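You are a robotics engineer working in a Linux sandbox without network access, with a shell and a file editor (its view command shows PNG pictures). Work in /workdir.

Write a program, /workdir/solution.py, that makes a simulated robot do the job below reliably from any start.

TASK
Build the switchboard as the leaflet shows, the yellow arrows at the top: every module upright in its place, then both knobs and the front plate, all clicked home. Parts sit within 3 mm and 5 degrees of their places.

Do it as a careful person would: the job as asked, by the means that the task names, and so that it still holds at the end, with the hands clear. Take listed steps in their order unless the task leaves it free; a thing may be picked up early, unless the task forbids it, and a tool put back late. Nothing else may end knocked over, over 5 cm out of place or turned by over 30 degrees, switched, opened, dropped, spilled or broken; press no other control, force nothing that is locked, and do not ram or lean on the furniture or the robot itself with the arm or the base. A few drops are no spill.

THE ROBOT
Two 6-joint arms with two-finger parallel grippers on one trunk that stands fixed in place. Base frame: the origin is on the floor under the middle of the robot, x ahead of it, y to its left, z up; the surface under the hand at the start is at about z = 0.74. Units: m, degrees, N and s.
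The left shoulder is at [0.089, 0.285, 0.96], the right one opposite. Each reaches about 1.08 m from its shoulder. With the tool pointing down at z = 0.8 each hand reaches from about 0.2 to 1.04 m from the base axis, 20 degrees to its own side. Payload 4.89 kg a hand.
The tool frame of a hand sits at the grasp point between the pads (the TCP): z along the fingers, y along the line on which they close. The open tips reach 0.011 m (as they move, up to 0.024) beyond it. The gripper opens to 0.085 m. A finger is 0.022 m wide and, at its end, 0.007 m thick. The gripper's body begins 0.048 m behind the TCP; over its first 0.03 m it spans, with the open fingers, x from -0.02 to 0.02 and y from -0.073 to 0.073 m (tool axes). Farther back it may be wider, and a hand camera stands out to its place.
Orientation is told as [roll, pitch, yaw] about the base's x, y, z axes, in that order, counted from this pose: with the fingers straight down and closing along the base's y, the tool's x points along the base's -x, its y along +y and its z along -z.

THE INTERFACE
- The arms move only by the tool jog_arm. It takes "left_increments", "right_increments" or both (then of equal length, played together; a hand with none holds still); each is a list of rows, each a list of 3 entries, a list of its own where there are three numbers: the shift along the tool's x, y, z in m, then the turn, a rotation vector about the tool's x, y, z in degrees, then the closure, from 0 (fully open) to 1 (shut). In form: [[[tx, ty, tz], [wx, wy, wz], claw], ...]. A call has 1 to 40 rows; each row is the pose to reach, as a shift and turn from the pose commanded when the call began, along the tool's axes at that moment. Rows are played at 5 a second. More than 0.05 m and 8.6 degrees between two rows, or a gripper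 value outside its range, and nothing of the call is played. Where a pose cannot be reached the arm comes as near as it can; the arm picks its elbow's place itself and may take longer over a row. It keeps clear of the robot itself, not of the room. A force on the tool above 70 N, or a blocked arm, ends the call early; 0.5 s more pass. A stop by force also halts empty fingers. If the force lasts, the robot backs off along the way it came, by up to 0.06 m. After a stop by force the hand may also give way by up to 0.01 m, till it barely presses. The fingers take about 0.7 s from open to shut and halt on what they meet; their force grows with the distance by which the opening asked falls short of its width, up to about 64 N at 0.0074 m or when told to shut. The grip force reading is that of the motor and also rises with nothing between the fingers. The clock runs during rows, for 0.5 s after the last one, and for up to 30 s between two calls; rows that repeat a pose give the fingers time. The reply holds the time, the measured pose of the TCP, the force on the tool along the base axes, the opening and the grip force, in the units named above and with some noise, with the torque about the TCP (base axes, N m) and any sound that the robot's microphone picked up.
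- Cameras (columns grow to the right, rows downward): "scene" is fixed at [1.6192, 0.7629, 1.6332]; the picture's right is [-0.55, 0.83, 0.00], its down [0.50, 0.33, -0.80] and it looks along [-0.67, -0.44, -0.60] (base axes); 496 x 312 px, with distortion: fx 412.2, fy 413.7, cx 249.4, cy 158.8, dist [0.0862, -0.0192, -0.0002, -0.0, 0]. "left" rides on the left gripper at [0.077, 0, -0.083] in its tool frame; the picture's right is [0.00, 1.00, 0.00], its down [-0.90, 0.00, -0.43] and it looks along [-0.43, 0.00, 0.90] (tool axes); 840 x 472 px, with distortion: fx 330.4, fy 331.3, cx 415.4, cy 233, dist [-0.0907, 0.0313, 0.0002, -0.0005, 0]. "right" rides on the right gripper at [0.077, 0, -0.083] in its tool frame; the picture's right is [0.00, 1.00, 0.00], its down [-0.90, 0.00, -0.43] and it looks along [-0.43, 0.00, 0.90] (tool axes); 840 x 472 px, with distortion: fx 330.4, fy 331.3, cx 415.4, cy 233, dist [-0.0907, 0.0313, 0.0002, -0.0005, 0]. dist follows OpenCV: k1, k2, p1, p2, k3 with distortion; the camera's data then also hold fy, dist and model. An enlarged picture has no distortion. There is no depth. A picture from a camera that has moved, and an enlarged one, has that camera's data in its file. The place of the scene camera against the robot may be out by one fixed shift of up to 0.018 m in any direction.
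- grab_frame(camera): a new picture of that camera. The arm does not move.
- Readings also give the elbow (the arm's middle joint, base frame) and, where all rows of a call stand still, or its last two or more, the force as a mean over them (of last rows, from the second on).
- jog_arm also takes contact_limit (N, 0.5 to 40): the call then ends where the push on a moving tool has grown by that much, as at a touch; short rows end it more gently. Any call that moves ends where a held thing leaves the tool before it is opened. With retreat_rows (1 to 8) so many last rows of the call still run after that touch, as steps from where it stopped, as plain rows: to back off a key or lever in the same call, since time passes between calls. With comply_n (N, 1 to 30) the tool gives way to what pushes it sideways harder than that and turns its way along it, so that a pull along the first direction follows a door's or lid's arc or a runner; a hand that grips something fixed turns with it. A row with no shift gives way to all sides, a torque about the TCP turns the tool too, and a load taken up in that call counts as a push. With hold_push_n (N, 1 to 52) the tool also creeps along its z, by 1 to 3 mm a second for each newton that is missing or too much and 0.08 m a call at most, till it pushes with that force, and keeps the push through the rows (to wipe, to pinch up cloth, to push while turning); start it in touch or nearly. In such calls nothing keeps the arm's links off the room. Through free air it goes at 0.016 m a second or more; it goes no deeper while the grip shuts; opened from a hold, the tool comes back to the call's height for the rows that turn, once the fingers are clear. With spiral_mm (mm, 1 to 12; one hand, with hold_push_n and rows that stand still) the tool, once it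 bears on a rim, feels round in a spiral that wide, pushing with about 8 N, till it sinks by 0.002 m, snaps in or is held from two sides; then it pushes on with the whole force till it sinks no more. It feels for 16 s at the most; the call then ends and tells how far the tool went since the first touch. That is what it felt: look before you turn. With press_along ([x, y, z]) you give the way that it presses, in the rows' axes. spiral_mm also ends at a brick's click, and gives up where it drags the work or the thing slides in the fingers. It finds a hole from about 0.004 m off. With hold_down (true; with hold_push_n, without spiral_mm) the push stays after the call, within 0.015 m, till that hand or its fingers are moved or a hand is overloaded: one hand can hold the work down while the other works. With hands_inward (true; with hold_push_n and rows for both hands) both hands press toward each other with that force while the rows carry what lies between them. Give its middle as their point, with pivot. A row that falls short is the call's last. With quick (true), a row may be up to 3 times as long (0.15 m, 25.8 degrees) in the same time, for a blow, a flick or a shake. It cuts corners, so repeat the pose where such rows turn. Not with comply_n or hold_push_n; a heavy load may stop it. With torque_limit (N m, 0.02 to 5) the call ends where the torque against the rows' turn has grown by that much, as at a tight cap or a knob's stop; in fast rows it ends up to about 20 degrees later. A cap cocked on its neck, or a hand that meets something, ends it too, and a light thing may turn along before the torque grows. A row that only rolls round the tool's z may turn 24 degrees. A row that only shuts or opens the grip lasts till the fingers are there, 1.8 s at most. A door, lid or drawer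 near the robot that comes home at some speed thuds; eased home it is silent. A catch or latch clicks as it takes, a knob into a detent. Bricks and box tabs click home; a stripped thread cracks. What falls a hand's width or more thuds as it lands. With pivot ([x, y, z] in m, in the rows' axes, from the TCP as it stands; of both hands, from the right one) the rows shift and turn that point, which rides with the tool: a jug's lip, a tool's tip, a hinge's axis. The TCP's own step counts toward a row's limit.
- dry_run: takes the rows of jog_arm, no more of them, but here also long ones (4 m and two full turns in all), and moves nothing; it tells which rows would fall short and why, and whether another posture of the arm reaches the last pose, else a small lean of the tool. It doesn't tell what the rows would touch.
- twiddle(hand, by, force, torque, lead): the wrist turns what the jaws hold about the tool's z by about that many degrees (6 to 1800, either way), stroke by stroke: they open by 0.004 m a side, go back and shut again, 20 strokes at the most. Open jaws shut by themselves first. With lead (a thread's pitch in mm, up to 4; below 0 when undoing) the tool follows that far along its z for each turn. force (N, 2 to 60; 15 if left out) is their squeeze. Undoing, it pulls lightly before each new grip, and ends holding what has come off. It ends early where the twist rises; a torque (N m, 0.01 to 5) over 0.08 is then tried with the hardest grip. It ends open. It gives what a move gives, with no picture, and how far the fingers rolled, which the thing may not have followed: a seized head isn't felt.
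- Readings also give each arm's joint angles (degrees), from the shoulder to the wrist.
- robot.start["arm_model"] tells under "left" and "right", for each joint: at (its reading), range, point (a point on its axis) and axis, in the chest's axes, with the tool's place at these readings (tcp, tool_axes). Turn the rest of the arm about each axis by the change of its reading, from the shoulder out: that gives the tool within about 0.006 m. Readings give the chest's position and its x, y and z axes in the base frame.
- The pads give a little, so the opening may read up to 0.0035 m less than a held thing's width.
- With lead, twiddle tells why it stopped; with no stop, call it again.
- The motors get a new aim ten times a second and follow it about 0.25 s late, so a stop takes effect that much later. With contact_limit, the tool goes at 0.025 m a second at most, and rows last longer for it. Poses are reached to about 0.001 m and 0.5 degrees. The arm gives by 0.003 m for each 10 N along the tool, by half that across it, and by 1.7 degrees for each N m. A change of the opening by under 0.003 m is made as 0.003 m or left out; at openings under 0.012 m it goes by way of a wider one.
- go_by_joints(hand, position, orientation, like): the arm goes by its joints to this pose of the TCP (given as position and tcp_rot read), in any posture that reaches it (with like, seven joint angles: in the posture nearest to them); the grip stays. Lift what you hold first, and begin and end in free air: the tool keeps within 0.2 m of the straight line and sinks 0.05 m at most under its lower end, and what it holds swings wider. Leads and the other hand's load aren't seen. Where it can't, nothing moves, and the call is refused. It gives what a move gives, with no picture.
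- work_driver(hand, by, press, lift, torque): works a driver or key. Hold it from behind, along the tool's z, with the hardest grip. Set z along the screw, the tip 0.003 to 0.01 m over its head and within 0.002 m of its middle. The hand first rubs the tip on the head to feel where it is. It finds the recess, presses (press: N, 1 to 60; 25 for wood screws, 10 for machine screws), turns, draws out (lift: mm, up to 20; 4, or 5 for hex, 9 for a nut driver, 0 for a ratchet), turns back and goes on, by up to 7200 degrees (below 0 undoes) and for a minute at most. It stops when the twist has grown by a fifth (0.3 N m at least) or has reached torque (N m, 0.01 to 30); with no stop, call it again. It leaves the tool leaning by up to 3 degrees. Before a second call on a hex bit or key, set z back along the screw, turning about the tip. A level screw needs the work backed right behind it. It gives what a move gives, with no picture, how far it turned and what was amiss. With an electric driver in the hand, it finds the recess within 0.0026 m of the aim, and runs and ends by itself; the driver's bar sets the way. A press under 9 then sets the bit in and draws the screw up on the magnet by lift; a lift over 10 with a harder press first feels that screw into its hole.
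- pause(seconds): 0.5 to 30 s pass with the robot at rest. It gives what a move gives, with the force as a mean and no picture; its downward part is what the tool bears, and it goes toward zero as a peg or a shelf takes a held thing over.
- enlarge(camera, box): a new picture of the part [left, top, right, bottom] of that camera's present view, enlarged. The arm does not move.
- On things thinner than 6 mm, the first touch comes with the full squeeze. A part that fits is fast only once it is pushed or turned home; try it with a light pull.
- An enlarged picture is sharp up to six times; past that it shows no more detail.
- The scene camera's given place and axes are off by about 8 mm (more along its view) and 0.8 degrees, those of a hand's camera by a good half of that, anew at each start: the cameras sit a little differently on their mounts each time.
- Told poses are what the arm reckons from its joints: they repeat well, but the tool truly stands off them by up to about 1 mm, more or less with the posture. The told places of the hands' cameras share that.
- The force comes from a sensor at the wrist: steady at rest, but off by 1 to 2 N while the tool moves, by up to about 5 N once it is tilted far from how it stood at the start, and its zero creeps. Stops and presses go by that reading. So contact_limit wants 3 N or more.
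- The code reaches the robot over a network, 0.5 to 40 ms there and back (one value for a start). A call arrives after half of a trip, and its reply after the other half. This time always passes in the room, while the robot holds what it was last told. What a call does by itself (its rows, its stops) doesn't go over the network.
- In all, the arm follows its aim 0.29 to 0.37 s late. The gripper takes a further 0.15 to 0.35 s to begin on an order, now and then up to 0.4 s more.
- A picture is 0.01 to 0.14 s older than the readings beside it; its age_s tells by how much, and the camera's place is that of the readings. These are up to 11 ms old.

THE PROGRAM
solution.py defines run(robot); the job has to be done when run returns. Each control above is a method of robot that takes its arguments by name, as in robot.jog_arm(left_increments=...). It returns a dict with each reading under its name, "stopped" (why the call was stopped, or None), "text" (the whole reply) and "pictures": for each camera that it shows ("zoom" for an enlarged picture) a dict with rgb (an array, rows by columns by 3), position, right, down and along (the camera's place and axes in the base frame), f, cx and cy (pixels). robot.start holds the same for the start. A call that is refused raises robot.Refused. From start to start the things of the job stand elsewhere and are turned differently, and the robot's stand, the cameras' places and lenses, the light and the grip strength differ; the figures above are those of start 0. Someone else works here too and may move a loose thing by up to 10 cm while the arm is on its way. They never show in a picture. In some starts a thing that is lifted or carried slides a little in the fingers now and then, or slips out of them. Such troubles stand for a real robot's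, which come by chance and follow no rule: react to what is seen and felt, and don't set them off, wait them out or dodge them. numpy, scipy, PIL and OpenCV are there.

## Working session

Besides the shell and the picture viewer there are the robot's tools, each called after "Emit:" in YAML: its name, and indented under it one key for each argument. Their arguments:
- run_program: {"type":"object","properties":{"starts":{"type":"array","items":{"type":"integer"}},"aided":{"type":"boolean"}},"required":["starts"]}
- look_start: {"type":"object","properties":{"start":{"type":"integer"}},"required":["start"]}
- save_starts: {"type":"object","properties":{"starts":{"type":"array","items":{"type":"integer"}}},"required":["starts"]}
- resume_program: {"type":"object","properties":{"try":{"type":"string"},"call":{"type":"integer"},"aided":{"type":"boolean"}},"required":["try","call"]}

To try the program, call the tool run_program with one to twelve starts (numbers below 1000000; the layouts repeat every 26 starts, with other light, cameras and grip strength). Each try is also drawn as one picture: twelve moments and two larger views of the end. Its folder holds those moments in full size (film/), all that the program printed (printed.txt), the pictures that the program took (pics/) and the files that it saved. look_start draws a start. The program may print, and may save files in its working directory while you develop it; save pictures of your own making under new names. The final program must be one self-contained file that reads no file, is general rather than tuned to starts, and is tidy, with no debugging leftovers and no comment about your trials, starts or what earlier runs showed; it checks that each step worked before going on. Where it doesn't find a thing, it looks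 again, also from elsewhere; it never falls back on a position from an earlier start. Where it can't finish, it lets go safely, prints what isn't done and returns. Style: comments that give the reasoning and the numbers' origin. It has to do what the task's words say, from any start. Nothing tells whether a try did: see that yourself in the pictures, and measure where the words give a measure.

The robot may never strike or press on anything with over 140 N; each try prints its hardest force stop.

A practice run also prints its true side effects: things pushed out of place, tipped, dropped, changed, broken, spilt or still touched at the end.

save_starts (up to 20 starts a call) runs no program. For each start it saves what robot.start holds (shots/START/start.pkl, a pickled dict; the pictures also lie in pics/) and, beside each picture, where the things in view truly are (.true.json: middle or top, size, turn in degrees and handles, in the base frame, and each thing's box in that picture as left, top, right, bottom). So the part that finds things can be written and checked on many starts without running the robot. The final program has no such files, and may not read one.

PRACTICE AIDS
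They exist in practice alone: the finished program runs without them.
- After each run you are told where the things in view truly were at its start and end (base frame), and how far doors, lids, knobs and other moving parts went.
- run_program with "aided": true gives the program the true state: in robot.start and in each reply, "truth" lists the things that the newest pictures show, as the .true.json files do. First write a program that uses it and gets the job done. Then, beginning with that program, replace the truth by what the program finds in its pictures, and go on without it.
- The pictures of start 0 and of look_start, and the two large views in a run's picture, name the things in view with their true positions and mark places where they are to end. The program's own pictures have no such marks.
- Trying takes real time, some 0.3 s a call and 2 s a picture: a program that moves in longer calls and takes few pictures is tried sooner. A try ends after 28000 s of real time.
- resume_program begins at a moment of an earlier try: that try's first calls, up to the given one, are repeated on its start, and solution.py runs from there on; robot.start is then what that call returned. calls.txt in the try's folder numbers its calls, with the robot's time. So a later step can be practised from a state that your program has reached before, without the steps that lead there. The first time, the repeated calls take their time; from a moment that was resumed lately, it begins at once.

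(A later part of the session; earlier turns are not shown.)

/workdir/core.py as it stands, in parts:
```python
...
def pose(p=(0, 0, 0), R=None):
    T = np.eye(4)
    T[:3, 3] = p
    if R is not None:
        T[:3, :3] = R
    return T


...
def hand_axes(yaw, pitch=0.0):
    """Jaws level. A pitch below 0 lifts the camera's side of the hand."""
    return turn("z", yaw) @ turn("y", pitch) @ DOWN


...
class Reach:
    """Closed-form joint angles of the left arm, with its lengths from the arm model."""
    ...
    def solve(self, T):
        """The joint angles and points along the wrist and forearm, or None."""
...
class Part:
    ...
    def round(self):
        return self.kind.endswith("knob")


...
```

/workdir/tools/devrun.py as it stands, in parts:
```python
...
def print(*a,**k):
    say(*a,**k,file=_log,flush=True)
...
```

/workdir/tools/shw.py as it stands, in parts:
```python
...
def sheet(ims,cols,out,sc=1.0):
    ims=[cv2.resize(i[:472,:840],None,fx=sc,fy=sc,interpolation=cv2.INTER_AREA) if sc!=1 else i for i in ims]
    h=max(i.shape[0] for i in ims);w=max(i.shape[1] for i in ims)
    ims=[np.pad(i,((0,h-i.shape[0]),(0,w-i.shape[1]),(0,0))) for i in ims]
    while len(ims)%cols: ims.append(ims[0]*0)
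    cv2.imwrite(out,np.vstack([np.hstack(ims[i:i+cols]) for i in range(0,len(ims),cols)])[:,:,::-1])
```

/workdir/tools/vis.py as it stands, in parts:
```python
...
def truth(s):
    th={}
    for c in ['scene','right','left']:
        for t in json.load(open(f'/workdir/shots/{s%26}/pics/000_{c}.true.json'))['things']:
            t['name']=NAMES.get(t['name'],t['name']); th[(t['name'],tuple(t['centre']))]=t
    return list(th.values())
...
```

```bash
cd /workdir && cat src/p6_job.py
```

```text
# ---------------------------------------------------------------- the job

# The leaflet's board, row by row from the yellow arrows down and from left to right.
ROWS = [["two-way switch", "light switch", "light switch", "light switch", "bell push", "two-way switch"],
        ["fan regulator", "light switch", "light switch", "dimmer"],
        ["five-pin insert", "power switch", "charger", "five-pin insert"]]
KNOBS = [("white knob", "fan regulator"), ("black knob", "dimmer")]


def seats():
    """Each module's kind and its pose in the box's frame, where its head bears on the box's top."""
    for y, row in zip((ROW_PITCH, 0, -ROW_PITCH), ROWS):
        x = -3 * PITCH
        for kind in row:
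            width = PITCH * round(2 * SHAPES[kind].high[0] / MM / PITCH)
            yield kind, pose(np.array([x + width / 2, y, BOX_TOP - NECK]) * MM)
            x += width


# Parts of the hand camera's picture: all above the fingers, and the same with what they hold.
AHEAD, WITH_FINGERS = [160, 0, 670, 288], [135, 50, 695, 365]
SIGHT = turn("y", -12) @ UP  # the middle of AHEAD, in the tool's axes
EYE = np.array([0.077, 0, -0.083])
# Position, yaw and pitch of views that together cover what the left hand can reach of the bench.
SURVEY = [(0.50, 0.38, 1.12, 0, 10), (0.50, 0.06, 1.12, 0, 10), (0.70, 0.08, 1.12, 0, 0), (0.78, 0.12, 1.10, 0, -28),
          (0.80, 0.40, 1.10, 0, -25), (0.70, 0.40, 1.12, 0, 0), (0.72, 0.27, 1.10, -70, -35)]
HOME = pose([0.62, 0.32, 1.0], DOWN)  # in the middle of the arm's reach
ARM_RADIUS = 0.065
STAND_OFF = 0.085  # from here the camera sees a part past the fingers
CARRY = 0.075  # a load lifted so far clears the box and all that is fitted in it
SQUEEZE = 6 * MM
# How a part may sit off between the pads: freely in their plane, hardly at all across it.
IN_HAND = np.array([3 * MM, 0.5 * MM, 3 * MM, 0.005, 0.1, 0.02])


def backed(T, by):
    return T @ pose([0, 0, -by])


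def raised(T, by):
    return shifted(T, by * UP)


def grips(part, bench, axes, pitches, near):
    """Hand poses that close level on the part's head along one of its own axes, each with the width held.

    They come in the order of the pitches; of equal ones, that first which is turned least from `near`.
    """
    head = apply(part.T, part.shape.middle if part.round else [0, 0, (NECK + FACE) / 2 * MM])
    for axis in axes:
        along, width = part.T[:3, :3] @ axis, np.ptp(part.shape.corners @ axis)
        yaws = sorted([heading(along) - 90, heading(along) + 90], key=lambda yaw: abs(wrap(yaw - hand_yaw(near))))
        for pitch in pitches if abs(along[2]) < 0.15 else ():
            for yaw in yaws:
                R = hand_axes(yaw, pitch)
                tips = head + 2.5 * MM * R[:, 2]
                tips[2] = max(tips[2], bench + (2 + 11 * abs(R[2, 0])) * MM)  # the pad's lower corner clears the bench
                yield pose(tips - tip_reach(width) * R[:, 2], R), width


class Hand:
    """The left hand and its camera, moving clear of what is known to be on the bench."""

    def __init__(self, robot, world):
        self.robot, self.world, self.arm = robot, world, Arm(robot, "left")
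        self.mount, self.wood = np.eye(4), WOOD
        self.held = None  # a part, with its pose in the tool's frame

    def look(self, box=AHEAD):
        picture = self.robot.enlarge(camera="left", box=box)["pictures"]["zoom"]
        return View(picture, self.mount, self.wood, self.arm.pose, self.arm.gap)

    def room(self, T, gap, things, load=None):
        """The least distance (up to 3 cm) of hand, load and wrist from the things; below 0 if out of reach."""
        if self.arm.reach.margin(T) < 0:
            return -1.0
        points = hand_points(round(gap / MM))
        if load:
            points = np.vstack([points, apply(load.T, load.shape.rim[::4])])
        points, joints = apply(T, points), self.arm.reach.solve(T)[1]
        least = min(0.03, joints[:, 2].min() - ARM_RADIUS - self.world.bench)
        least = min(least, 3 * (points[:, 2].min() - self.world.bench))  # the bench's height is well known
        for shape, place in things:
            corners = apply(place, shape.corners)
            near = points[((points > corners.min(0) - least) & (points < corners.max(0) + least)).all(1)]
            if len(near):
                least = min(least, shape.depth(apply(inv(place), near)).min())
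            if corners[:, 2].max() > joints[:, 2].min() - ARM_RADIUS - least:
                least = min(least, shape.depth(apply(inv(place), joints)).min() - ARM_RADIUS)
        return least

    def go(self, T, opening=None):
        """Goes to a pose in free air: straight, else higher up, else by way of the middle of the reach."""
        arm, things = self.arm, self.world.things()
        gap = max(arm.gap, opening or 0)
        need = min(0.012, *[self.room(end, gap, things, self.held) - MM for end in (arm.aim, T)])
        for via in ([], [HOME]):
            for before, after in [(0, 0), (0.05, 0.05), (0.12, 0), (0, 0.12), (0.12, 0.12), (0.2, 0.2)]:
                stops = [arm.aim, raised(arm.aim, before), *via, raised(T, after), T]
                if min(arm.reach.margin(stop) for stop in stops[1:]) < -2:
                    continue
                legs = [arm.line(a, b, spin=arm.spin_between(a, b)) for a, b in zip(stops, stops[1:])
                        if not np.allclose(a, b)]
                if all(self.room(P, gap, things, self.held) >= need for leg in legs for P in leg):
                    return self.check(arm.play([P for leg in legs for P in leg + leg[-1:]] + [T], opening))
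        raise Trouble("no clear way for the hand")

    def check(self, stopped):
        if stopped:
            raise Trouble(stopped)

    def viewpoints(self, target, distance, yaws=range(-180, 180, 30), pitches=(0, -15, 15, -30, -45)):
        """Clear poses that have the target in the middle of the picture, the nearest first."""
        things, found = self.world.things(), []
        for yaw in yaws:
            for pitch in pitches:
                R = hand_axes(yaw, pitch)
                T = pose(target - R @ (EYE + distance * SIGHT), R)
                if self.arm.reach.margin(T) > 3:
                    found.append((abs(self.arm.spin_between(self.arm.aim, T)) + 4 * abs(pitch), T))
        for _, T in sorted(found, key=first):
            hidden = self.world.leaflet is not None and LEAFLET_ROOM.hides(
                *[apply(inv(self.world.leaflet), p) for p in (target[None], apply(T, EYE))])[0]
            if not hidden and self.room(T, self.arm.gap, things, self.held) > 0.02:
                yield T

    def fingertips_on(self, point, gap, yaws, need):
        """The pose, least turned and tilted, that has the fingertips' lower edge at a point and room around it."""
        things = self.world.things()
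        for pitch in (0, -10, 10, -20, 20, -30, 30, -40, 40):
            for yaw in sorted(yaws, key=lambda yaw: abs(wrap(yaw - hand_yaw(self.arm.aim)))):
                R = hand_axes(yaw, pitch)
                T = pose(point - R @ [11 * MM * np.sign(pitch), 0, tip_reach(gap)], R)
                if all(self.room(raised(T, by), gap, things) > need for by in (0, 0.05)):
                    return T
        raise Trouble("no room for the fingertips")

    def lowest(self):
        """The height of the fingertips' lower edge."""
        return apply(self.arm.pose, hand_points(round(self.arm.opening / MM)))[:, 2].min()

    def withdraw(self, T):
        """After a push the arm's aim lies deeper than the hand, so this goes on until the hand is there."""
        for _ in range(3):
            self.check(self.arm.move(T))
            if norm(self.arm.pose[:3, 3] - T[:3, 3]) < 3 * MM:
                return
        raise Trouble("the hand doesn't come free")

    def let_go(self, opening):
        for _ in range(3):
            self.arm.play([self.arm.aim], opening)
            if self.arm.gap > opening - 2.5 * MM:
                self.held = None
                return
        raise Trouble("the fingers don't open")

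    def push_down(self):
        """Presses with 50 N, more than the 45 N that a push fit may need. Returns whether it snapped."""
        self.arm.play([self.arm.aim] * 9, hold_push_n=50, press_along=(-self.arm.aim[2, :3]).tolist())
        return "snap" in self.arm.reply["text"] or "click" in self.arm.reply["text"]

    def touch(self, way, limit=4):
        """Feels its way along a shift. Returns whether it met something."""
        return bool(self.arm.move(shifted(self.arm.aim, way), step=0.004, contact_limit=limit))


class Job:
    def __init__(self, robot):
        self.robot, self.world = robot, World()
        self.hand = Hand(robot, self.world)
        self.arm = self.hand.arm

    # ---- finding things

    def survey(self):
        views = []
        for *position, yaw, pitch in SURVEY:
            self.hand.go(pose(position, hand_axes(yaw, pitch)))
            views.append(self.hand.look())
        return views

    def set_up(self):
        """Parks the right arm, finds the large things, tunes the camera on the box, and finds the parts."""
        world, hand, arm = self.world, self.hand, self.arm
        right = Arm(self.robot, "right")
        right.move(pose([*right.aim[:2, 3], 1.13], DOWN), rest=0)
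        right.move(pose([0.33, -0.48, 1.15], DOWN))
        arm.move(pose([*arm.aim[:2, 3], 1.12], DOWN))
        views = self.survey()
        hand.wood = np.median([view.wood for view in views], 0)
        world.map_bench(views)
        world.box = world.search(BOX, np.eye(4), views)
        world.plate = world.search(PLATE, PLATE_REST, views)
        world.leaflet = world.search(LEAFLET, LEAFLET_REST, views)
        if world.box is None or world.leaflet is None:
            raise Trouble("the box or the leaflet isn't to be seen")
        top, close, cover = apply(world.box, [0, 0, BOX_TOP * MM]), [], [(LEAFLET_ROOM, world.leaflet)]
        for yaw, pitches in [(-130, (-15, 0)), (-60, (0, -15)), (10, (-30, -15)), (80, (-20, 0)), (150, (0, -15))]:
            T = next(hand.viewpoints(top, 0.27, range(yaw - 20, yaw + 21, 20), pitches), None)
            if T is not None:
                hand.go(T)
                close.append(hand.look())
        world.box, _ = fit(BOX, world.box, close + views, cover, FLAT + [0, 0, 2 * MM, 0, 0, 0],
                           (12, 9, 6, 4, 2.5, 1.5), mount=MOUNT_PLAY)
        divider = apply(world.box, [0, ROW_PITCH / 2 * MM, BOX_TOP * MM])
        T = hand.fingertips_on(divider + 0.008 * UP, 0, [heading(world.box[:, 0]) + a for a in (0, 180)], 0.004)
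        hand.go(raised(T, 0.05), 0)
        arm.move(T)
        if not hand.touch(-0.016 * UP):
            raise Trouble("the box isn't where it was seen")
        world.bench = world.box[2, 3] = hand.lowest() - BOX_TOP * MM
        arm.move(raised(T, 0.06))
        world.box, share = fit(BOX, world.box, close + views, cover, reaches=(2, 1.2, 0.8), mount=MOUNT_PLAY)
        hand.mount = inv(close[0].told) @ close[0].camera
        world.box = max([world.box, world.box @ pose(R=turn("z", 180))],
                        key=lambda T: sum(likeness(BOX, T, view)[0] for view in close))
        world.plate = world.leaflet = None
        world.plate = world.search(PLATE, PLATE_REST, views)
        world.leaflet = world.search(LEAFLET, LEAFLET_REST, views)
        print('cal', len(close), round(share, 2), world.bench, hand.mount[:3, 3])
        for view in views[:-1]:
            world.observe(view)

    # ---- taking and putting down

    def can_take(self, part, T, width):
        """The opening with which the hand can come to a grip along its own axis, or None."""
        things = self.world.things(without=part)
        for opening in (width + 12 * MM, width + 7 * MM):
            if all(self.hand.room(backed(T, by), opening, things) > 2.5 * MM + by / 10 for by in (0, 0.02, 0.045, STAND_OFF)):
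                return opening
        return None

    def take(self, part, choose):
        """Picks a part up. `choose` gives a grip for it (pose, width, opening, more) or None; `more` is returned."""
        world, hand, arm, looked = self.world, self.hand, self.arm, False
        for _ in range(4):
            grip = choose(part)
            if grip is None:
                raise Trouble(f"no way to take the {part.kind}")
            T, width, opening, more = grip
            before = backed(T, STAND_OFF)
            if looked and norm(before[:3, 3] - arm.aim[:3, 3]) < 0.025 and angle_between(before, arm.aim) < 16:
                break
            hand.go(before, opening)
            view, kind, looked = hand.look(), part.kind, True
            part = world.confirm(part, view)
            world.observe(view)
            if part is None or part.kind != kind:
                raise Trouble(f"the {kind} isn't where it was")
        else:
            raise Trouble(f"no steady view of the {part.kind}")
        hand.check(arm.move(backed(T, 0.035), opening))
        if arm.move(T, step=0.005, contact_limit=5):
            arm.move(before)
            raise Trouble(f"the fingers met something on the way to the {part.kind}")
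        arm.play([T], width - SQUEEZE)
        if abs(arm.gap - width + 1.5 * MM) > 3 * MM:
            arm.play([arm.aim], opening)
            arm.move(before)
            raise Trouble(f"the fingers didn't close on the {part.kind}")
        print('took', part.kind, arm.gap, arm.squeeze, (inv(T) @ arm.pose)[:3, 3])
        world.loose.remove(part)
        part.T = inv(arm.pose) @ part.T
        part.T[1, 3] -= part.middle[1]  # the jaws have centred it
        hand.held = part
        hand.check(arm.move(raised(arm.aim, CARRY), rest=0))
        return more

    def grip_for_seat(self, part, seat):
        """A grip on an upright part with which the hand also has room at its seat."""
        place, things = self.world.box @ seat, self.world.things()
        for T, width in grips(part, self.world.bench, [Y], (0, -10, 10, -20, 20, -30, 30), self.arm.aim):
            there = place @ inv(part.T) @ T
            if all(self.hand.room(raised(there, by), width + 7 * MM, things) > 2 * MM for by in (0.003, 0.04, CARRY)):
                opening = self.can_take(part, T, width)
                if opening:
                    return T, width, opening, None
        return None

    def line_up(self, seat, height):
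        """Holds the load over its seat, and measures both in one picture. Returns the hand's pose for the seat."""
        world, hand, load = self.world, self.hand, self.hand.held
        hand.go(raised(world.box @ seat @ inv(load.T), height))
        view = hand.look(WITH_FINGERS)
        fitted = [(part.shape, world.box @ part.T) for part in world.fitted]
        self.measure_load(view)
        box, share = fit(BOX, world.box, [view], fitted + [(load.shape, view.tool @ load.T), (LEAFLET_ROOM, world.leaflet)])
        print('box', round(share, 2), (box - world.box)[:2, 3] * 1e3, wrap(heading(box[:, 0]) - heading(world.box[:, 0])))
        if share < 0.55:
            raise Trouble("the box isn't where it was")
        world.box = box
        return box @ seat @ inv(load.T)

    def free_places(self, part):
        """Places well on the bench and within easy reach that have room for the part, the nearest first."""
        world = self.world
        inner = cv2.erode(world.top.astype(np.uint8), round_kernel(0.05 / CELL)) > 0
        places = np.vstack([part.middle[:2], GRID[::8, ::8].reshape(-1, 2)])
        places = np.column_stack([places, np.full(len(places), world.bench + 0.02)])
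        out = norm(places[:, :2] - LEFT_SHOULDER, axis=1)
        places = places[world.on_bench(places, inner) & (out > 0.3) & (out < 0.75)]
        for shape, T in world.things(without=part):
            places = places[shape.depth(apply(inv(T), places)) > 0.05]
        return sorted(places - 0.02 * UP, key=lambda place: norm(place - part.middle))

    def grip_to_stand(self, part, seat):
        """A grip, with a pose on the bench for the part, that brings it nearer to standing ready for its seat."""
        world, hand = self.world, self.hand
        things, places = world.things(without=part), self.free_places(part)
        lying = abs(part.T[2, 2]) < 0.5
        for sides in (["foot"], ["side", "end"]):
            turned = part.upright == (sides == ["foot"]) or lying and sides != ["foot"]
            pitches = (0, -15, 15, -30, 30) if turned else (-42, 36, -34, 44, -50, 28, -25, 52, 20, -58, -16, 12)
            for T, width in grips(part, world.bench, [Y, X], pitches, self.arm.aim):
                held = inv(T) @ part.T
                rests = [rested(part.kind, side, 0, np.zeros(3)) @ pose(R=turn("z", a)) for side in sides for a in (0, 180)]
                rests = [S for S in rests if abs((S @ inv(held))[2, 1]) < 0.06 and (S @ inv(held))[2, 2] < -0.3]
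                opening = rests and self.can_take(part, T, width)
                for place in places if opening else ():
                    ends = [pose(place, turn("z", yaw)) @ rests[0] for yaw in range(0, 360, 30)]
                    for S in sorted(ends, key=lambda S: abs(wrap(hand_yaw(S @ inv(held)) - hand_yaw(T)))):
                        there = S @ inv(held)
                        if not S[2, 2] > 0.97 and S[:2, 2] @ (place[:2] - LEFT_SHOULDER) > 0:
                            continue  # a lying part is to face the arm, which then reaches it easily
                        if all(hand.room(P, width + 12 * MM, things) > 5 * MM
                               for P in (there, raised(there, CARRY), backed(there, 0.04), backed(there, STAND_OFF))):
                            world.loose.remove(part)
                            ready = S[2, 2] < 0.97 or self.grip_for_seat(Part(part.kind, S), seat)
                            world.loose.append(part)
                            if ready:
                                return T, width, opening, S
        return None

    def measure_load(self, view):
        load = self.hand.held
        T, share = fit(load.shape, view.tool @ load.T, [view], (), IN_HAND, (4, 2.5, 1.5, 0.8, 0.5), view.tool[:3, :3])
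        d = inv(view.tool) @ T @ inv(load.T)
        print('held', load.kind, round(share, 2), (apply(d, load.middle) - load.middle) * 1e3, Rotation.from_matrix(d[:3, :3]).as_rotvec(degrees=True))
        self.dbg = view, [(load.shape, T)]
        load.T = inv(view.tool) @ T

    def put_down(self, S):
        """Sets the load on the bench in the pose S."""
        hand, arm, load = self.hand, self.arm, self.hand.held
        hand.go(raised(S @ inv(load.T), CARRY))
        self.measure_load(hand.look(WITH_FINGERS))
        T = S @ inv(load.T)
        hand.check(arm.move(raised(T, 0.045), rest=0))
        hand.touch(-0.05 * UP)
        print('put', (arm.pose[2, 3] - T[2, 3]) * 1e3)
        if arm.pose[2, 3] > T[2, 3] + 6 * MM:
            arm.move(raised(T, CARRY))
            raise Trouble(f"something is in the way of the {load.kind}")
        hand.let_go(arm.gap + 12 * MM)
        load.T = S
        self.world.loose.append(load)
        hand.withdraw(backed(arm.aim, STAND_OFF))

    def fit_module(self, kind, seat):
        world, hand, arm = self.world, self.hand, self.arm
        for _ in range(4):
            parts = sorted((part for part in world.loose if part.kind == kind), key=lambda part: -part.T[2, 2])
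            if not parts:
                raise Trouble(f"no {kind} is to be seen")
            part = next((part for part in parts if part.upright and self.grip_for_seat(part, seat)), None)
            if part:
                break
            self.put_down(self.take(parts[0], lambda part: self.grip_to_stand(part, seat)))
        else:
            raise Trouble(f"the {kind} won't stand up")
        self.take(part, lambda part: part.upright and self.grip_for_seat(part, seat) or None)
        load = hand.held
        hand.go(raised(world.box @ seat @ inv(load.T), CARRY - 0.024))
        T = self.line_up(seat, 0.038)
        hand.check(arm.move(raised(T, 0.035), rest=2))
        hand.touch(-0.038 * UP, 5)
        proud = arm.pose[2, 3] - T[2, 3]
        print('proud', proud * 1e3)
        if proud > 12 * MM:
            arm.move(raised(T, 0.038))
            raise Trouble(f"the {kind} doesn't go into its slot")
        arm.play([arm.aim], 0)
        snapped = hand.push_down()
        print('snapped', snapped, (arm.pose[2, 3] - T[2, 3]) * 1e3)
        hand.let_go(LENGTH * MM + 7 * MM)
        load.T = seat
        world.fitted.append(load)
        hand.withdraw(raised(T, 0.05))
```

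```bash
cd /workdir && cat tools/build.sh tools/devrun.py tools/e7.py tools/vis.py tools/shw.py; ls runs | tail -30
```

```text
#!/bin/bash
cd /workdir; cat src/p*.py > core.py
if [ -n "$1" ]; then cat core.py "$@" > solution.py; else cp core.py solution.py; fi


import pickle
np.set_printoptions(precision=4,suppress=True,linewidth=200)
def notes(A):
    return [l for l in A.reply['text'].split('\n') if not l.startswith(('left','right','chest','time'))]
def draw(view,things,name):
    im=view.rgb.copy()
    for shape,T in things:
        P=apply(T,shape.rim); s=view.clear(P,things)
        for u,v in view.project(P[s]): cv2.circle(im,(int(round(u*16)),int(round(v*16))),16,(0,255,0),-1,cv2.LINE_AA,4)
    cv2.imwrite(name,im[...,::-1])
def freeze(J,name):
    w=J.world; P=lambda ps:[(p.kind,p.T) for p in ps]
    pickle.dump(dict(bench=w.bench,top=np.packbits(w.top),box=w.box,plate=w.plate,leaflet=w.leaflet,loose=P(w.loose),fitted=P(w.fitted),
        mount=J.hand.mount,wood=J.hand.wood,held=P([J.hand.held]) if J.hand.held else None,opening=J.arm.opening,reach=vars(J.arm.reach),time=J.arm.reply['time_s']),open(name,'wb'))
_log=open('log.txt','w')
say=print
def print(*a,**k):
    say(*a,**k,file=_log,flush=True)
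class Logged:
    def __init__(s,r): s.r=r; s.start=r.start; s.n=0
    def enlarge(s,**k):
        s.n+=1; print(f'  #{s.n} look'); return s.r.enlarge(**k)
    def jog_arm(s,**k):
        s.n+=1; a=s.r.jog_arm(**k); rows=k.get('left_increments') or []
        t=[l[:60] for l in a['text'].split('\n') if not l.startswith(('left','right','chest','time'))]
        print(f'  #{s.n}',a['time_s'],len(rows),np.round(rows[-1][0],4) if rows else '',{x:y for x,y in k.items() if 'incre' not in x and x!='press_along'} or '',a['left_position'],a['left_tcp_rot'],'F',a['left_contact_force'],a['left_finger_gap'],a['left_grip_force'],*t)
        return a
def run(robot):
    robot=Logged(robot)
    J=Job(robot); J.set_up(); A=J.arm; W=J.world
    print([(p.kind,int(p.upright)) for p in W.loose])
    for n,(kind,seat) in enumerate(seats()):
        print('==',n,kind)
        J.fit_module(kind,seat)
        freeze(J,f's{n}_{robot.n}.pkl')
import sys; sys.path.insert(0,'/workdir'); sys.path.insert(0,'/workdir/tools')
from core import *
import pickle,json,glob
from shw import sheet
def draw(view,things,im=None,col=(0,255,0),others=()):
    im=view.rgb.copy() if im is None else im
    for shape,T in things:
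        P=apply(T,shape.rim); s=view.clear(P,[(shape,T)]+list(others))
        for u,v in view.project(P[s]): cv2.circle(im,(int(round(u*16)),int(round(v*16))),16,col,-1,cv2.LINE_AA,4)
    return im
def rest_pose(shape,R,x,y,z=0.74):
    T=pose([0,0,0],R); c=apply(T,shape.middle); T[:3,3]=[x-c[0],y-c[1],z-apply(T,shape.corners)[:,2].min()]; return T
NAMES={'phone charger insert':'charger','light dimmer':'dimmer','white fan knob':'white knob','black dimmer knob':'black knob'}
def undist(pic):
    p=dict(pic); K=np.array([[p['f'],0,p['cx']],[0,p['fy'],p['cy']],[0,0,1]]);K2=K.copy();K2[1,1]=p['f']
    p['rgb']=cv2.undistort(p['rgb'],K,np.array(p['dist']),None,K2); return p
def truth(s):
    th={}
    for c in ['scene','right','left']:
        for t in json.load(open(f'/workdir/shots/{s%26}/pics/000_{c}.true.json'))['things']:
            t['name']=NAMES.get(t['name'],t['name']); th[(t['name'],tuple(t['centre']))]=t
    return list(th.values())
def load_setup(path):
    S=pickle.load(open(path,'rb'))
    V=[View(d,S['mount'],WOOD,d['T'],OPEN) for d in S['views']]
    wood=np.median([v.wood for v in V[:7]],0)
    V=[View(d,S['mount'],wood,d['T'],OPEN) for d in S['views']]
    W=World(); W.map_bench(V[:7]); W.box=S['box'].copy(); W.box[2,3]=0.74
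    return W,V,S
def compare(W,s):
    used=set()
    for t in truth(s):
        if t['name'] not in SHAPES: continue
        c=np.array(t['centre']); p=min(W.loose,key=lambda p:norm(p.middle-c)); d=norm(p.middle-c)
        if d>0.015: print('  MISSING',t['name'],c); continue
        used.add(id(p))
        dy=wrap(heading(p.T[:3,1])-90-t['yaw']) if not p.round else 0
        bad=p.kind!=t['name'] or abs(dy)>4 or d>0.004 or p.upright!=(t['tilt']<10)
        if bad or p.match<1.1: print('  ','BAD' if bad else 'low',t['name'],p.kind,c,((p.middle-c)*1e3).round(1),round(dy,1),t['tilt'],round(p.match,2),round(p.share,2))
    for p in W.loose:
        if id(p) not in used: print('  extra',p.kind,p.middle.round(3),round(p.match,2),round(p.share,2))
import pickle,cv2,numpy as np,sys
def sheet(ims,cols,out,sc=1.0):
    ims=[cv2.resize(i[:472,:840],None,fx=sc,fy=sc,interpolation=cv2.INTER_AREA) if sc!=1 else i for i in ims]
    h=max(i.shape[0] for i in ims);w=max(i.shape[1] for i in ims)
    ims=[np.pad(i,((0,h-i.shape[0]),(0,w-i.shape[1]),(0,0))) for i in ims]
    while len(ims)%cols: ims.append(ims[0]*0)
    cv2.imwrite(out,np.vstack([np.hstack(ims[i:i+cols]) for i in range(0,len(ims),cols)])[:,:,::-1])
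002_start1
004_start3
005_start3
006_start3
007_start3
008_start3
009_start1
009_start13
009_start22
009_start5
010_start0
010_start11
010_start17
010_start8
011_start0
012_start0
013_start0
```

View /workdir/start0/pics/000_scene.png

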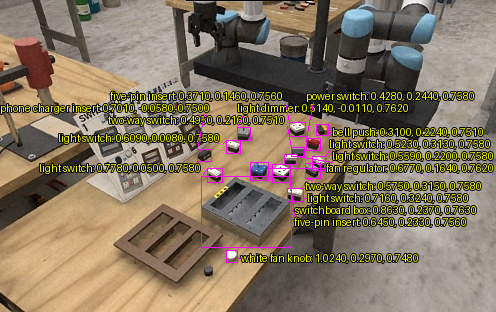

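```bash
cd /workdir && ls runs/013_start0 runs/013_start0/film | head -60; ls runs/013_start0/pics | tail -5; tail -40 runs/013_start0/log.txt | cut -c1-260; ls data view shots | head -120
```

```text
runs/013_start0:
calls.txt
film
film.png
log.txt
pics
printed.txt
s0_47.pkl
s1_63.pkl
s2_79.pkl
s3_95.pkl
s4_135.pkl
s5_163.pkl
solution.py

runs/013_start0/film:
00_0s.png
01_19s.png
02_46s.png
03_77s.png
04_94s.png
05_113s.png
06_136s.png
07_162s.png
08_194s.png
09_230s.png
10_271s.png
11_305s.png
178_zoom.png
186_zoom.json
186_zoom.png
196_zoom.json
196_zoom.png
  #140 251.2 1 [-0.      0.0009 -0.0001]  [0.4802, 0.2062, 0.769] [-0.3, -25.0, 33.7] F [-1.2, 0.4, 0.2] 0.0449 38.3
took two-way switch 0.0449 38.3 [ 0.0002  0.0002 -0.0003]
  #141 252.2 2 [-0.0317 -0.0004 -0.068 ]  [0.4805, 0.2062, 0.844] [-0.3, -24.9, 33.7] F [-0.8, 0.9, -0.1] 0.0449 37.7
  #142 255.6 14 [-0.0532 -0.0075  0.0159]  [0.5301, 0.2311, 0.8517] [-0.3, 59.6, 30.3] F [1.4, -0.6, -1.0] 0.0449 37.7
  #143 look
held two-way switch 0.94 [-1.1335 -0.0815  0.8008] [-0.0066  0.521  -0.1   ]
  #144 256.5 1 [-0.0242 -0.0006  0.0144]  [0.5304, 0.23, 0.8234] [-0.3, 59.1, 29.8] F [1.0, -0.4, -1.1] 0.0449 37.4
  #145 259.9 14 [-0.0429  0.0001  0.0257] {'contact_limit': 4} [0.5305, 0.2302, 0.7776] [-0.3, 59.1, 29.8] F [1.0, -0.3, -0.5] 0.0449 37.7 stopped in row 14 (left hand): the force on the tool changed
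put -0.9998265902882997
  #146 261.1 1 [ 0. -0.  0.]  [0.5305, 0.2302, 0.7776] [-0.3, 59.1, 29.8] F [1.1, -0.5, -0.7] 0.0569 0.0
  #147 262.5 4 [ 0.    -0.    -0.085]  [0.5938, 0.2665, 0.821] [-0.3, 59.1, 29.8] F [1.0, -0.7, -1.0] 0.0569 0.0
  #148 268.8 28 [0.0891 0.0003 0.0511]  [0.5162, 0.2221, 0.8713] [-0.1, -0.3, -150.0] F [-0.1, 0.1, -0.5] 0.0569 0.1
  #149 look
  #150 270.6 3 [0.0006 0.0005 0.0501]  [0.5166, 0.2221, 0.8215] [-0.1, 0.3, -150.5] F [0.0, 0.1, 0.2] 0.0569 0.0
  #151 273.1 9 [-0.0002  0.0003  0.0353] {'contact_limit': 5} [0.5167, 0.2219, 0.7859] [-0.1, -0.3, -150.4] F [-0.3, -0.2, 0.0] 0.0569 0.0
  #152 274.5 1 [-0.      0.     -0.0003]  [0.5168, 0.2218, 0.7862] [0.3, 0.3, -150.4] F [0.1, 0.0, -0.2] 0.0449 37.5
took two-way switch 0.0449 37.5 [0.0001 0.0001 0.    ]
  #153 275.5 2 [ 0.0004  0.0004 -0.075 ]  [0.5171, 0.2219, 0.8612] [0.3, 0.2, -150.4] F [-0.3, -0.2, -0.7] 0.0449 37.4
  #154 280.8 23 [0.2285 0.1893 0.0018]  [0.8088, 0.1703, 0.8614] [0.5, 0.1, -0.2] F [-0.3, 0.4, -0.6] 0.0449 37.3
  #155 282.0 3 [-0.0005 -0.0003  0.0132]  [0.8097, 0.1705, 0.8485] [0.3, 0.5, -0.2] F [-0.4, 0.2, -0.2] 0.0449 36.7
  #156 look
held two-way switch 0.94 [0.1068 0.2989 0.7118] [ 0.02    0.7327 -0.0449]
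box 0.96 [0.5857 0.2255] 0.10757612804957262
  #157 283.3 3 [-0.0001 -0.0006  0.0026]  [0.8095, 0.1692, 0.8459] [0.1, -0.4, -0.2] F [-0.5, 0.2, -0.2] 0.0449 37.3
  #158 285.9 11 [ 0.0003 -0.0001  0.038 ] {'contact_limit': 5} [0.8096, 0.1698, 0.8126] [0.1, -0.4, -0.2] F [-0.2, 0.4, 1.5] 0.0449 37.4 stopped in row 11 (left hand): the force on the tool changed
proud 1.693705238866361
  #159 287.4 1 [0. 0. 0.]  [0.8096, 0.1698, 0.8126] [0.1, -0.3, -0.2] F [-0.5, 0.0, 0.3] 0.0449 62.1
  #160 289.8 9 [0. 0. 0.] {'hold_push_n': 50} [0.8108, 0.1703, 0.808] [0.1, -1.1, -0.2] F [-13.8, 5.2, 48.3] 0.0449 62.6 heard: snap
snapped True -2.9062947611335765
  #161 292.4 1 [ 0. -0.  0.]  [0.8114, 0.1698, 0.8082] [0.1, -1.1, -0.1] F [-0.4, 0.2, -0.2] 0.0515 0.1
  #162 293.7 3 [ 0.0006  0.0002 -0.0527]  [0.8091, 0.1699, 0.8349] [0.4, 0.2, -0.1] F [0.0, 0.3, -0.1] 0.0515 0.0
  #163 294.7 2 [-0.0006  0.0002 -0.026 ]  [0.8093, 0.1698, 0.8608] [0.2, -0.4, -0.6] F [0.0, 0.0, -0.8] 0.0515 0.0
== 6 fan regulator
  #164 298.3 15 [ 0.1316 -0.0073 -0.0114]  [0.6774, 0.1631, 0.8711] [-0.1, -0.1, 96.6] F [0.1, -0.1, -0.2] 0.0566 0.0
  #165 look
  #166 300.3 3 [-0.0003  0.0003  0.0499]  [0.6776, 0.1633, 0.8211] [0.4, 0.1, 96.1] F [-0.3, 0.3, 0.0] 0.0566 0.0
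  #167 302.5 8 [-0.0003  0.0002  0.0349] {'contact_limit': 5} [0.6768, 0.1638, 0.7871] [0.0, -0.1, 96.6] F [-0.3, 0.3, -0.1] 0.0566 0.0
  #168 304.0 1 [ 0.0003 -0.0003  0.0009]  [0.677, 0.1637, 0.7863] [0.1, -0.1, 96.5] F [-0.7, 0.3, 3.2] 0.0449 37.9
took fan regulator 0.0449 37.9 [-0.0002  0.0001 -0.0001]
  #169 305.1 2 [-0.0001  0.0001 -0.075 ]  [0.6769, 0.1636, 0.8609] [0.0, -0.1, 96.6] F [-0.4, 0.0, -0.5] 0.0378 0.0 stopped in row 2 (left hand): the held thing left the tool; 
data:
D3.pkl
D3b.pkl
cal3.npy

shots:
0
1
10
11
12
13
14
15
16
17
18
19
2
20
21
22
23
24
25
3
4
5
6
7
8
9

view:
a.png
a0.png
a1.png
a11.png
a13.png
a17.png
a22.png
a5.png
a8.png
b.png
right_0.png
right_12.png
right_18.png
right_24.png
right_6.png
scene_0.png
scene_18.png
scene_9.png
```

View /workdir/runs/013_start0/film.png

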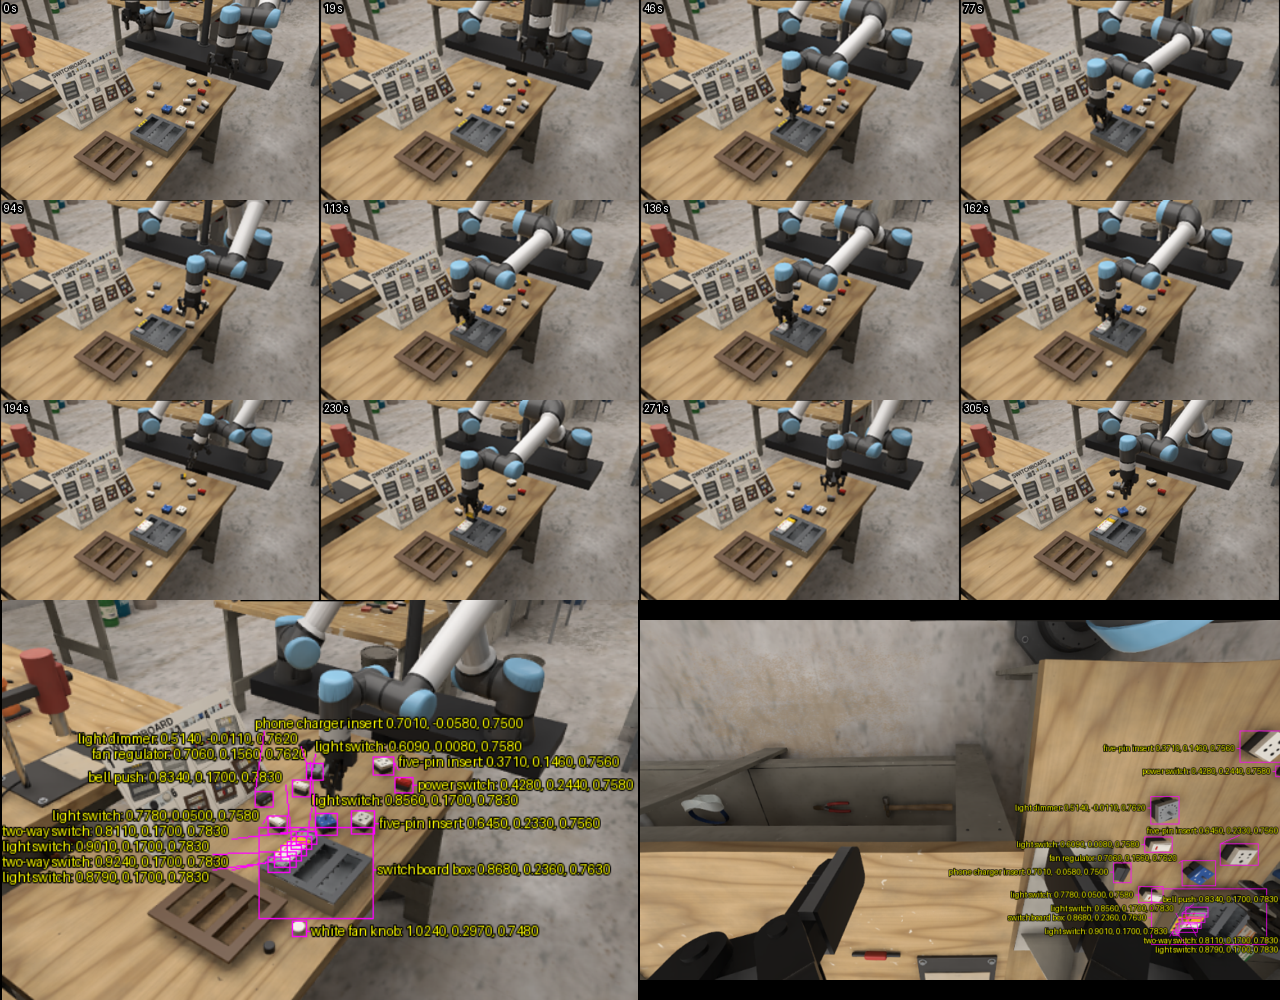

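```bash
cd /workdir && cat runs/013_start0/printed.txt | head -60 | cut -c1-400; python3 - <<'E'
import sys; sys.path.insert(0,'tools')
from vis import *
for s in range(26):
    th=truth(s)
    out=[]
    for t in th:
        if t['name'] in ('white knob','black knob','switchboard box') or 'plate' in t['name']:
            out.append(f"{t['name'][:7]} {t['centre'][0]:.3f},{t['centre'][1]:.3f},{t['centre'][2]:.3f} y{t.get('yaw',0):.0f} t{t.get('tilt',0):.0f}")
    print(s,' | '.join(sorted(out)))
E
```

```text
Traceback (most recent call last):
  File "solution.py", line 1271, in run
    J.fit_module(kind,seat)
    ~~~~~~~~~~~~^^^^^^^^^^^
  File "solution.py", line 1218, in fit_module
    self.take(part, lambda part: part.upright and self.grip_for_seat(part, seat) or None)
    ~~~~~~~~~^^^^^^^^^^^^^^^^^^^^^^^^^^^^^^^^^^^^^^^^^^^^^^^^^^^^^^^^^^^^^^^^^^^^^^^^^^^^
  File "solution.py", line 1113, in take
    hand.check(arm.move(raised(arm.aim, CARRY), rest=0))
    ~~~~~~~~~~^^^^^^^^^^^^^^^^^^^^^^^^^^^^^^^^^^^^^^^^^^
  File "solution.py", line 955, in check
    raise Trouble(stopped)
<run_path>.Trouble: stopped in row 2 (left hand): the held thing left the tool; the commanded pose is now the measured one
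0 switchb 0.863,0.237,0.763 y179 t0 | white k 1.024,0.297,0.748 y-63 t0
1 switchb 0.860,0.078,0.763 y-170 t0 | white k 0.902,0.252,0.748 y-173 t0
2 switchb 0.804,0.195,0.763 y-177 t0 | white k 0.978,0.279,0.748 y144 t0
3 switchb 0.805,0.212,0.763 y179 t0 | white k 0.959,0.225,0.748 y-82 t0
4 switchb 0.820,0.233,0.763 y-178 t0 | white k 0.928,0.391,0.748 y-163 t0
5 switchb 0.819,0.320,0.763 y-136 t0 | white k 0.863,0.550,0.748 y-155 t0
6 switchb 0.819,0.084,0.763 y-171 t0 | white k 0.969,0.323,0.748 y42 t0
7 switchb 0.804,0.046,0.763 y178 t0 | white k 0.920,0.300,0.748 y-142 t0
8 switchb 0.840,0.177,0.763 y-175 t0 | white k 0.998,0.377,0.748 y165 t0
9 switchb 0.843,0.249,0.763 y-179 t0 | white k 1.001,0.354,0.748 y8 t0
10 switchb 0.857,0.153,0.763 y96 t0 | white k 1.034,0.296,0.748 y-164 t0
11 switchb 0.847,0.334,0.763 y-49 t0 | white k 0.851,0.565,0.748 y-133 t0
12 switchb 0.873,0.249,0.763 y179 t0 | white k 1.008,0.289,0.748 y70 t0
13 switchb 0.800,0.051,0.763 y180 t0 | white k 1.016,0.307,0.748 y104 t0
14 switchb 0.860,0.133,0.763 y169 t0 | white k 0.964,0.344,0.748 y174 t0
15 switchb 0.861,0.139,0.763 y96 t0 | white k 0.938,0.275,0.748 y-57 t0
16 switchb 0.833,0.211,0.763 y180 t0 | white k 0.902,0.381,0.748 y-62 t0
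17 switchb 0.872,0.323,0.763 y47 t0 | white k 0.823,0.556,0.748 y-163 t0
18 switchb 0.841,0.164,0.763 y-162 t0 | white k 0.891,0.324,0.748 y-62 t0
19 switchb 0.845,0.045,0.763 y-85 t0 | white k 0.885,0.248,0.748 y51 t0
20 switchb 0.843,0.093,0.763 y77 t0 | white k 1.001,0.342,0.748 y-16 t0
21 switchb 0.886,0.282,0.763 y-137 t0 | white k 0.893,0.491,0.748 y-127 t0
22 switchb 0.852,0.049,0.763 y-80 t0 | white k 1.000,0.304,0.748 y-168 t0
23 switchb 0.831,0.123,0.763 y-97 t0 | white k 0.930,0.334,0.748 y89 t0
24 switchb 0.833,0.082,0.763 y87 t0 | white k 0.947,0.299,0.748 y126 t0
25 switchb 0.834,0.258,0.763 y95 t0 | white k 1.008,0.333,0.748 y-145 t0
```

```bash
cd /workdir && python3 - <<'E'
import sys; sys.path.insert(0,'tools')
from vis import *
np.set_printoptions(precision=1,suppress=True,linewidth=200)
S=pickle.load(open('shots/0/start.pkl','rb'))
m=S['arm_model']['left']; print(m['range'],m['at'])
print([k for k in S])
R=Reach(S); print(vars(R))
for p in [(1.085,0.12,0.767),(1.085,0.18,0.767),(1.11,0.10,0.767),(1.03,0.5,0.767),(1.12,0.25,0.748)]:
    for yaw in (0,180) if p[1]<0.4 else (45,225):
        out=[]
        for pitch in range(-50,55,5):
            Rm=hand_axes(yaw,pitch); T=pose(np.array(p)-0.02*Rm[:,2],Rm)
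            s=R.solve(T)
            if s is not None: out.append((pitch,s[0].round().astype(int).tolist()))
        print(p,yaw,out[:1],out[-2:])
E
cat runs/013_start0/calls.txt | tail -3 | cut -c1-300
```

```text
[[-170.0, 170.0], [-95.0, 112.0], [0.0, 0.0], [2.0, 164.0], [-66.0, 273.0], [-170.0, 170.0], [-175.0, 175.0]] [-11.92, 4.68, 0.0, 106.87, 111.53, 90.01, -11.89]
['stopped', 'text', 'time_s', 'left_position', 'left_tcp_rot', 'left_contact_force', 'left_wrist_torque', 'left_finger_gap', 'left_grip_force', 'left_joint angles', 'left_elbow', 'right_position', 'right_tcp_rot', 'right_contact_force', 'right_wrist_torque', 'right_finger_gap', 'right_grip_force', 'right_joint angles', 'right_elbow', 'chest position', 'chest axes', 'pictures', 'arm_model']
{'base': array([0.1, 0.4, 1. ]), 'upper': np.float64(0.424998883271447), 'fore': np.float64(0.3919528225413219), 'side': np.float64(-0.1339498614319744), 'wrist': np.float64(0.09994043597497282), 'hand': np.float64(0.2420609199937473)}
(1.085, 0.12, 0.767) 0 [(-50, [11, 89, 17, 155, 99, 7])] [(-50, [11, 89, 17, 155, 99, 7]), (-45, [11, 91, 10, 145, 98, 8])]
(1.085, 0.12, 0.767) 180 [(45, [11, 91, 10, 145, 98, -172])] [(45, [11, 91, 10, 145, 98, -172]), (50, [11, 89, 17, 155, 99, -173])]
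(1.085, 0.18, 0.767) 0 [(-50, [7, 83, 30, 162, 96, 5])] [(-40, [7, 84, 20, 144, 94, 5]), (-35, [7, 90, 6, 130, 94, 6])]
(1.085, 0.18, 0.767) 180 [(35, [7, 90, 6, 130, 94, -174])] [(45, [7, 83, 26, 154, 95, -175]), (50, [7, 83, 30, 162, 96, -175])]
(1.11, 0.1, 0.767) 0 [] []
(1.11, 0.1, 0.767) 180 [] []
(1.03, 0.5, 0.767) 45 [(-50, [-5, 75, 46, 164, 119, 28])] [(-20, [-10, 78, 22, 116, 101, 34]), (-15, [-10, 85, 5, 102, 98, 34])]
(1.03, 0.5, 0.767) 225 [(15, [-10, 85, 5, 102, 98, -146])] [(45, [-6, 74, 45, 157, 117, -150]), (50, [-5, 75, 46, 164, 119, -152])]
(1.12, 0.25, 0.748) 0 [(-50, [2, 92, 14, 156, 92, 2])] [(-50, [2, 92, 14, 156, 92, 2]), (-45, [2, 95, 5, 144, 92, 2])]
(1.12, 0.25, 0.748) 180 [(45, [2, 95, 5, 144, 92, -178])] [(45, [2, 95, 5, 144, 92, -178]), (50, [2, 92, 14, 156, 92, -178])]
167 302.5 s jog_arm
168 304.0 s jog_arm
169 305.1 s jog_arm
```

```bash
cd /workdir && ls runs/008_start3 runs/009_start13 runs/009_start13/pics runs/002_start1/pics | head -100; cat tools/t4.py
```

```text
runs/002_start1/pics:
000_left.json
000_left.png
000_right.json
000_right.png
000_scene.json
000_scene.png

runs/008_start3:
D.pkl
calls.txt
film
film.png
pics
printed.txt
solution.py

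runs/009_start13:
S.pkl
calls.txt
film
film.png
pics
printed.txt
solution.py

runs/009_start13/pics:
000_left.json
000_left.png
000_right.json
000_right.png
000_scene.json
000_scene.png
006_zoom.json
006_zoom.png
008_zoom.json
008_zoom.png
011_zoom.json
011_zoom.png
013_zoom.json
013_zoom.png
015_zoom.json
015_zoom.png
018_zoom.json
018_zoom.png
from vis import *
import time
for s in map(int,sys.argv[1:]):
    W,V,S=load_setup(f'/workdir/runs/010_start{s}/S.pkl')
    W.plate=W.search(PLATE,PLATE_REST,V[:7]); d=W.dbg; W.leaflet=W.search(LEAFLET,LEAFLET_REST,V[:7])
    print(s,W.plate[:2,3].round(3),d,W.leaflet[:2,3].round(3),round(heading(W.leaflet[:,0])),W.dbg)
    for v in V[:7]:
        t=time.time(); W.observe(v); print('   view',round(time.time()-t,1),len(W.loose),end='')
    print()
    compare(W,s)
    sheet([draw(v,[(p.shape,p.T) for p in W.loose]+[(BOX,W.box),(PLATE,W.plate@PLATE_REST),(LEAFLET,W.leaflet@LEAFLET_REST)]) for v in V[:8]],2,f'/workdir/view/a{s}.png')
```

```bash
cd /workdir && ls runs/013_start0/pics | head -40 | tr '\n' ' '; python3 - <<'E'
import sys; sys.path.insert(0,'tools')
from vis import *
fs=sorted(glob.glob('runs/013_start0/pics/*zoom.png'))
ims=[cv2.imread(f)[...,::-1] for f in fs[3:5]+fs[7:11]]
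sheet(ims,2,'view/a.png',0.8)
E
```

```text
000_left.json 000_left.png 000_right.json 000_right.png 000_scene.json 000_scene.png 006_zoom.json 006_zoom.png 008_zoom.json 008_zoom.png 011_zoom.json 011_zoom.png 013_zoom.json 013_zoom.png 015_zoom.json 015_zoom.png 018_zoom.json 018_zoom.png 020_zoom.json 020_zoom.png 023_zoom.json 023_zoom.png 025_zoom.json 025_zoom.png 027_zoom.json 027_zoom.png 030_zoom.json 030_zoom.png 032_zoom.json 032_zoom.png 040_zoom.json 040_zoom.png 049_zoom.json 049_zoom.png 060_zoom.json 060_zoom.png 069_zoom.json 069_zoom.png 080_zoom.json 080_zoom.png 
```

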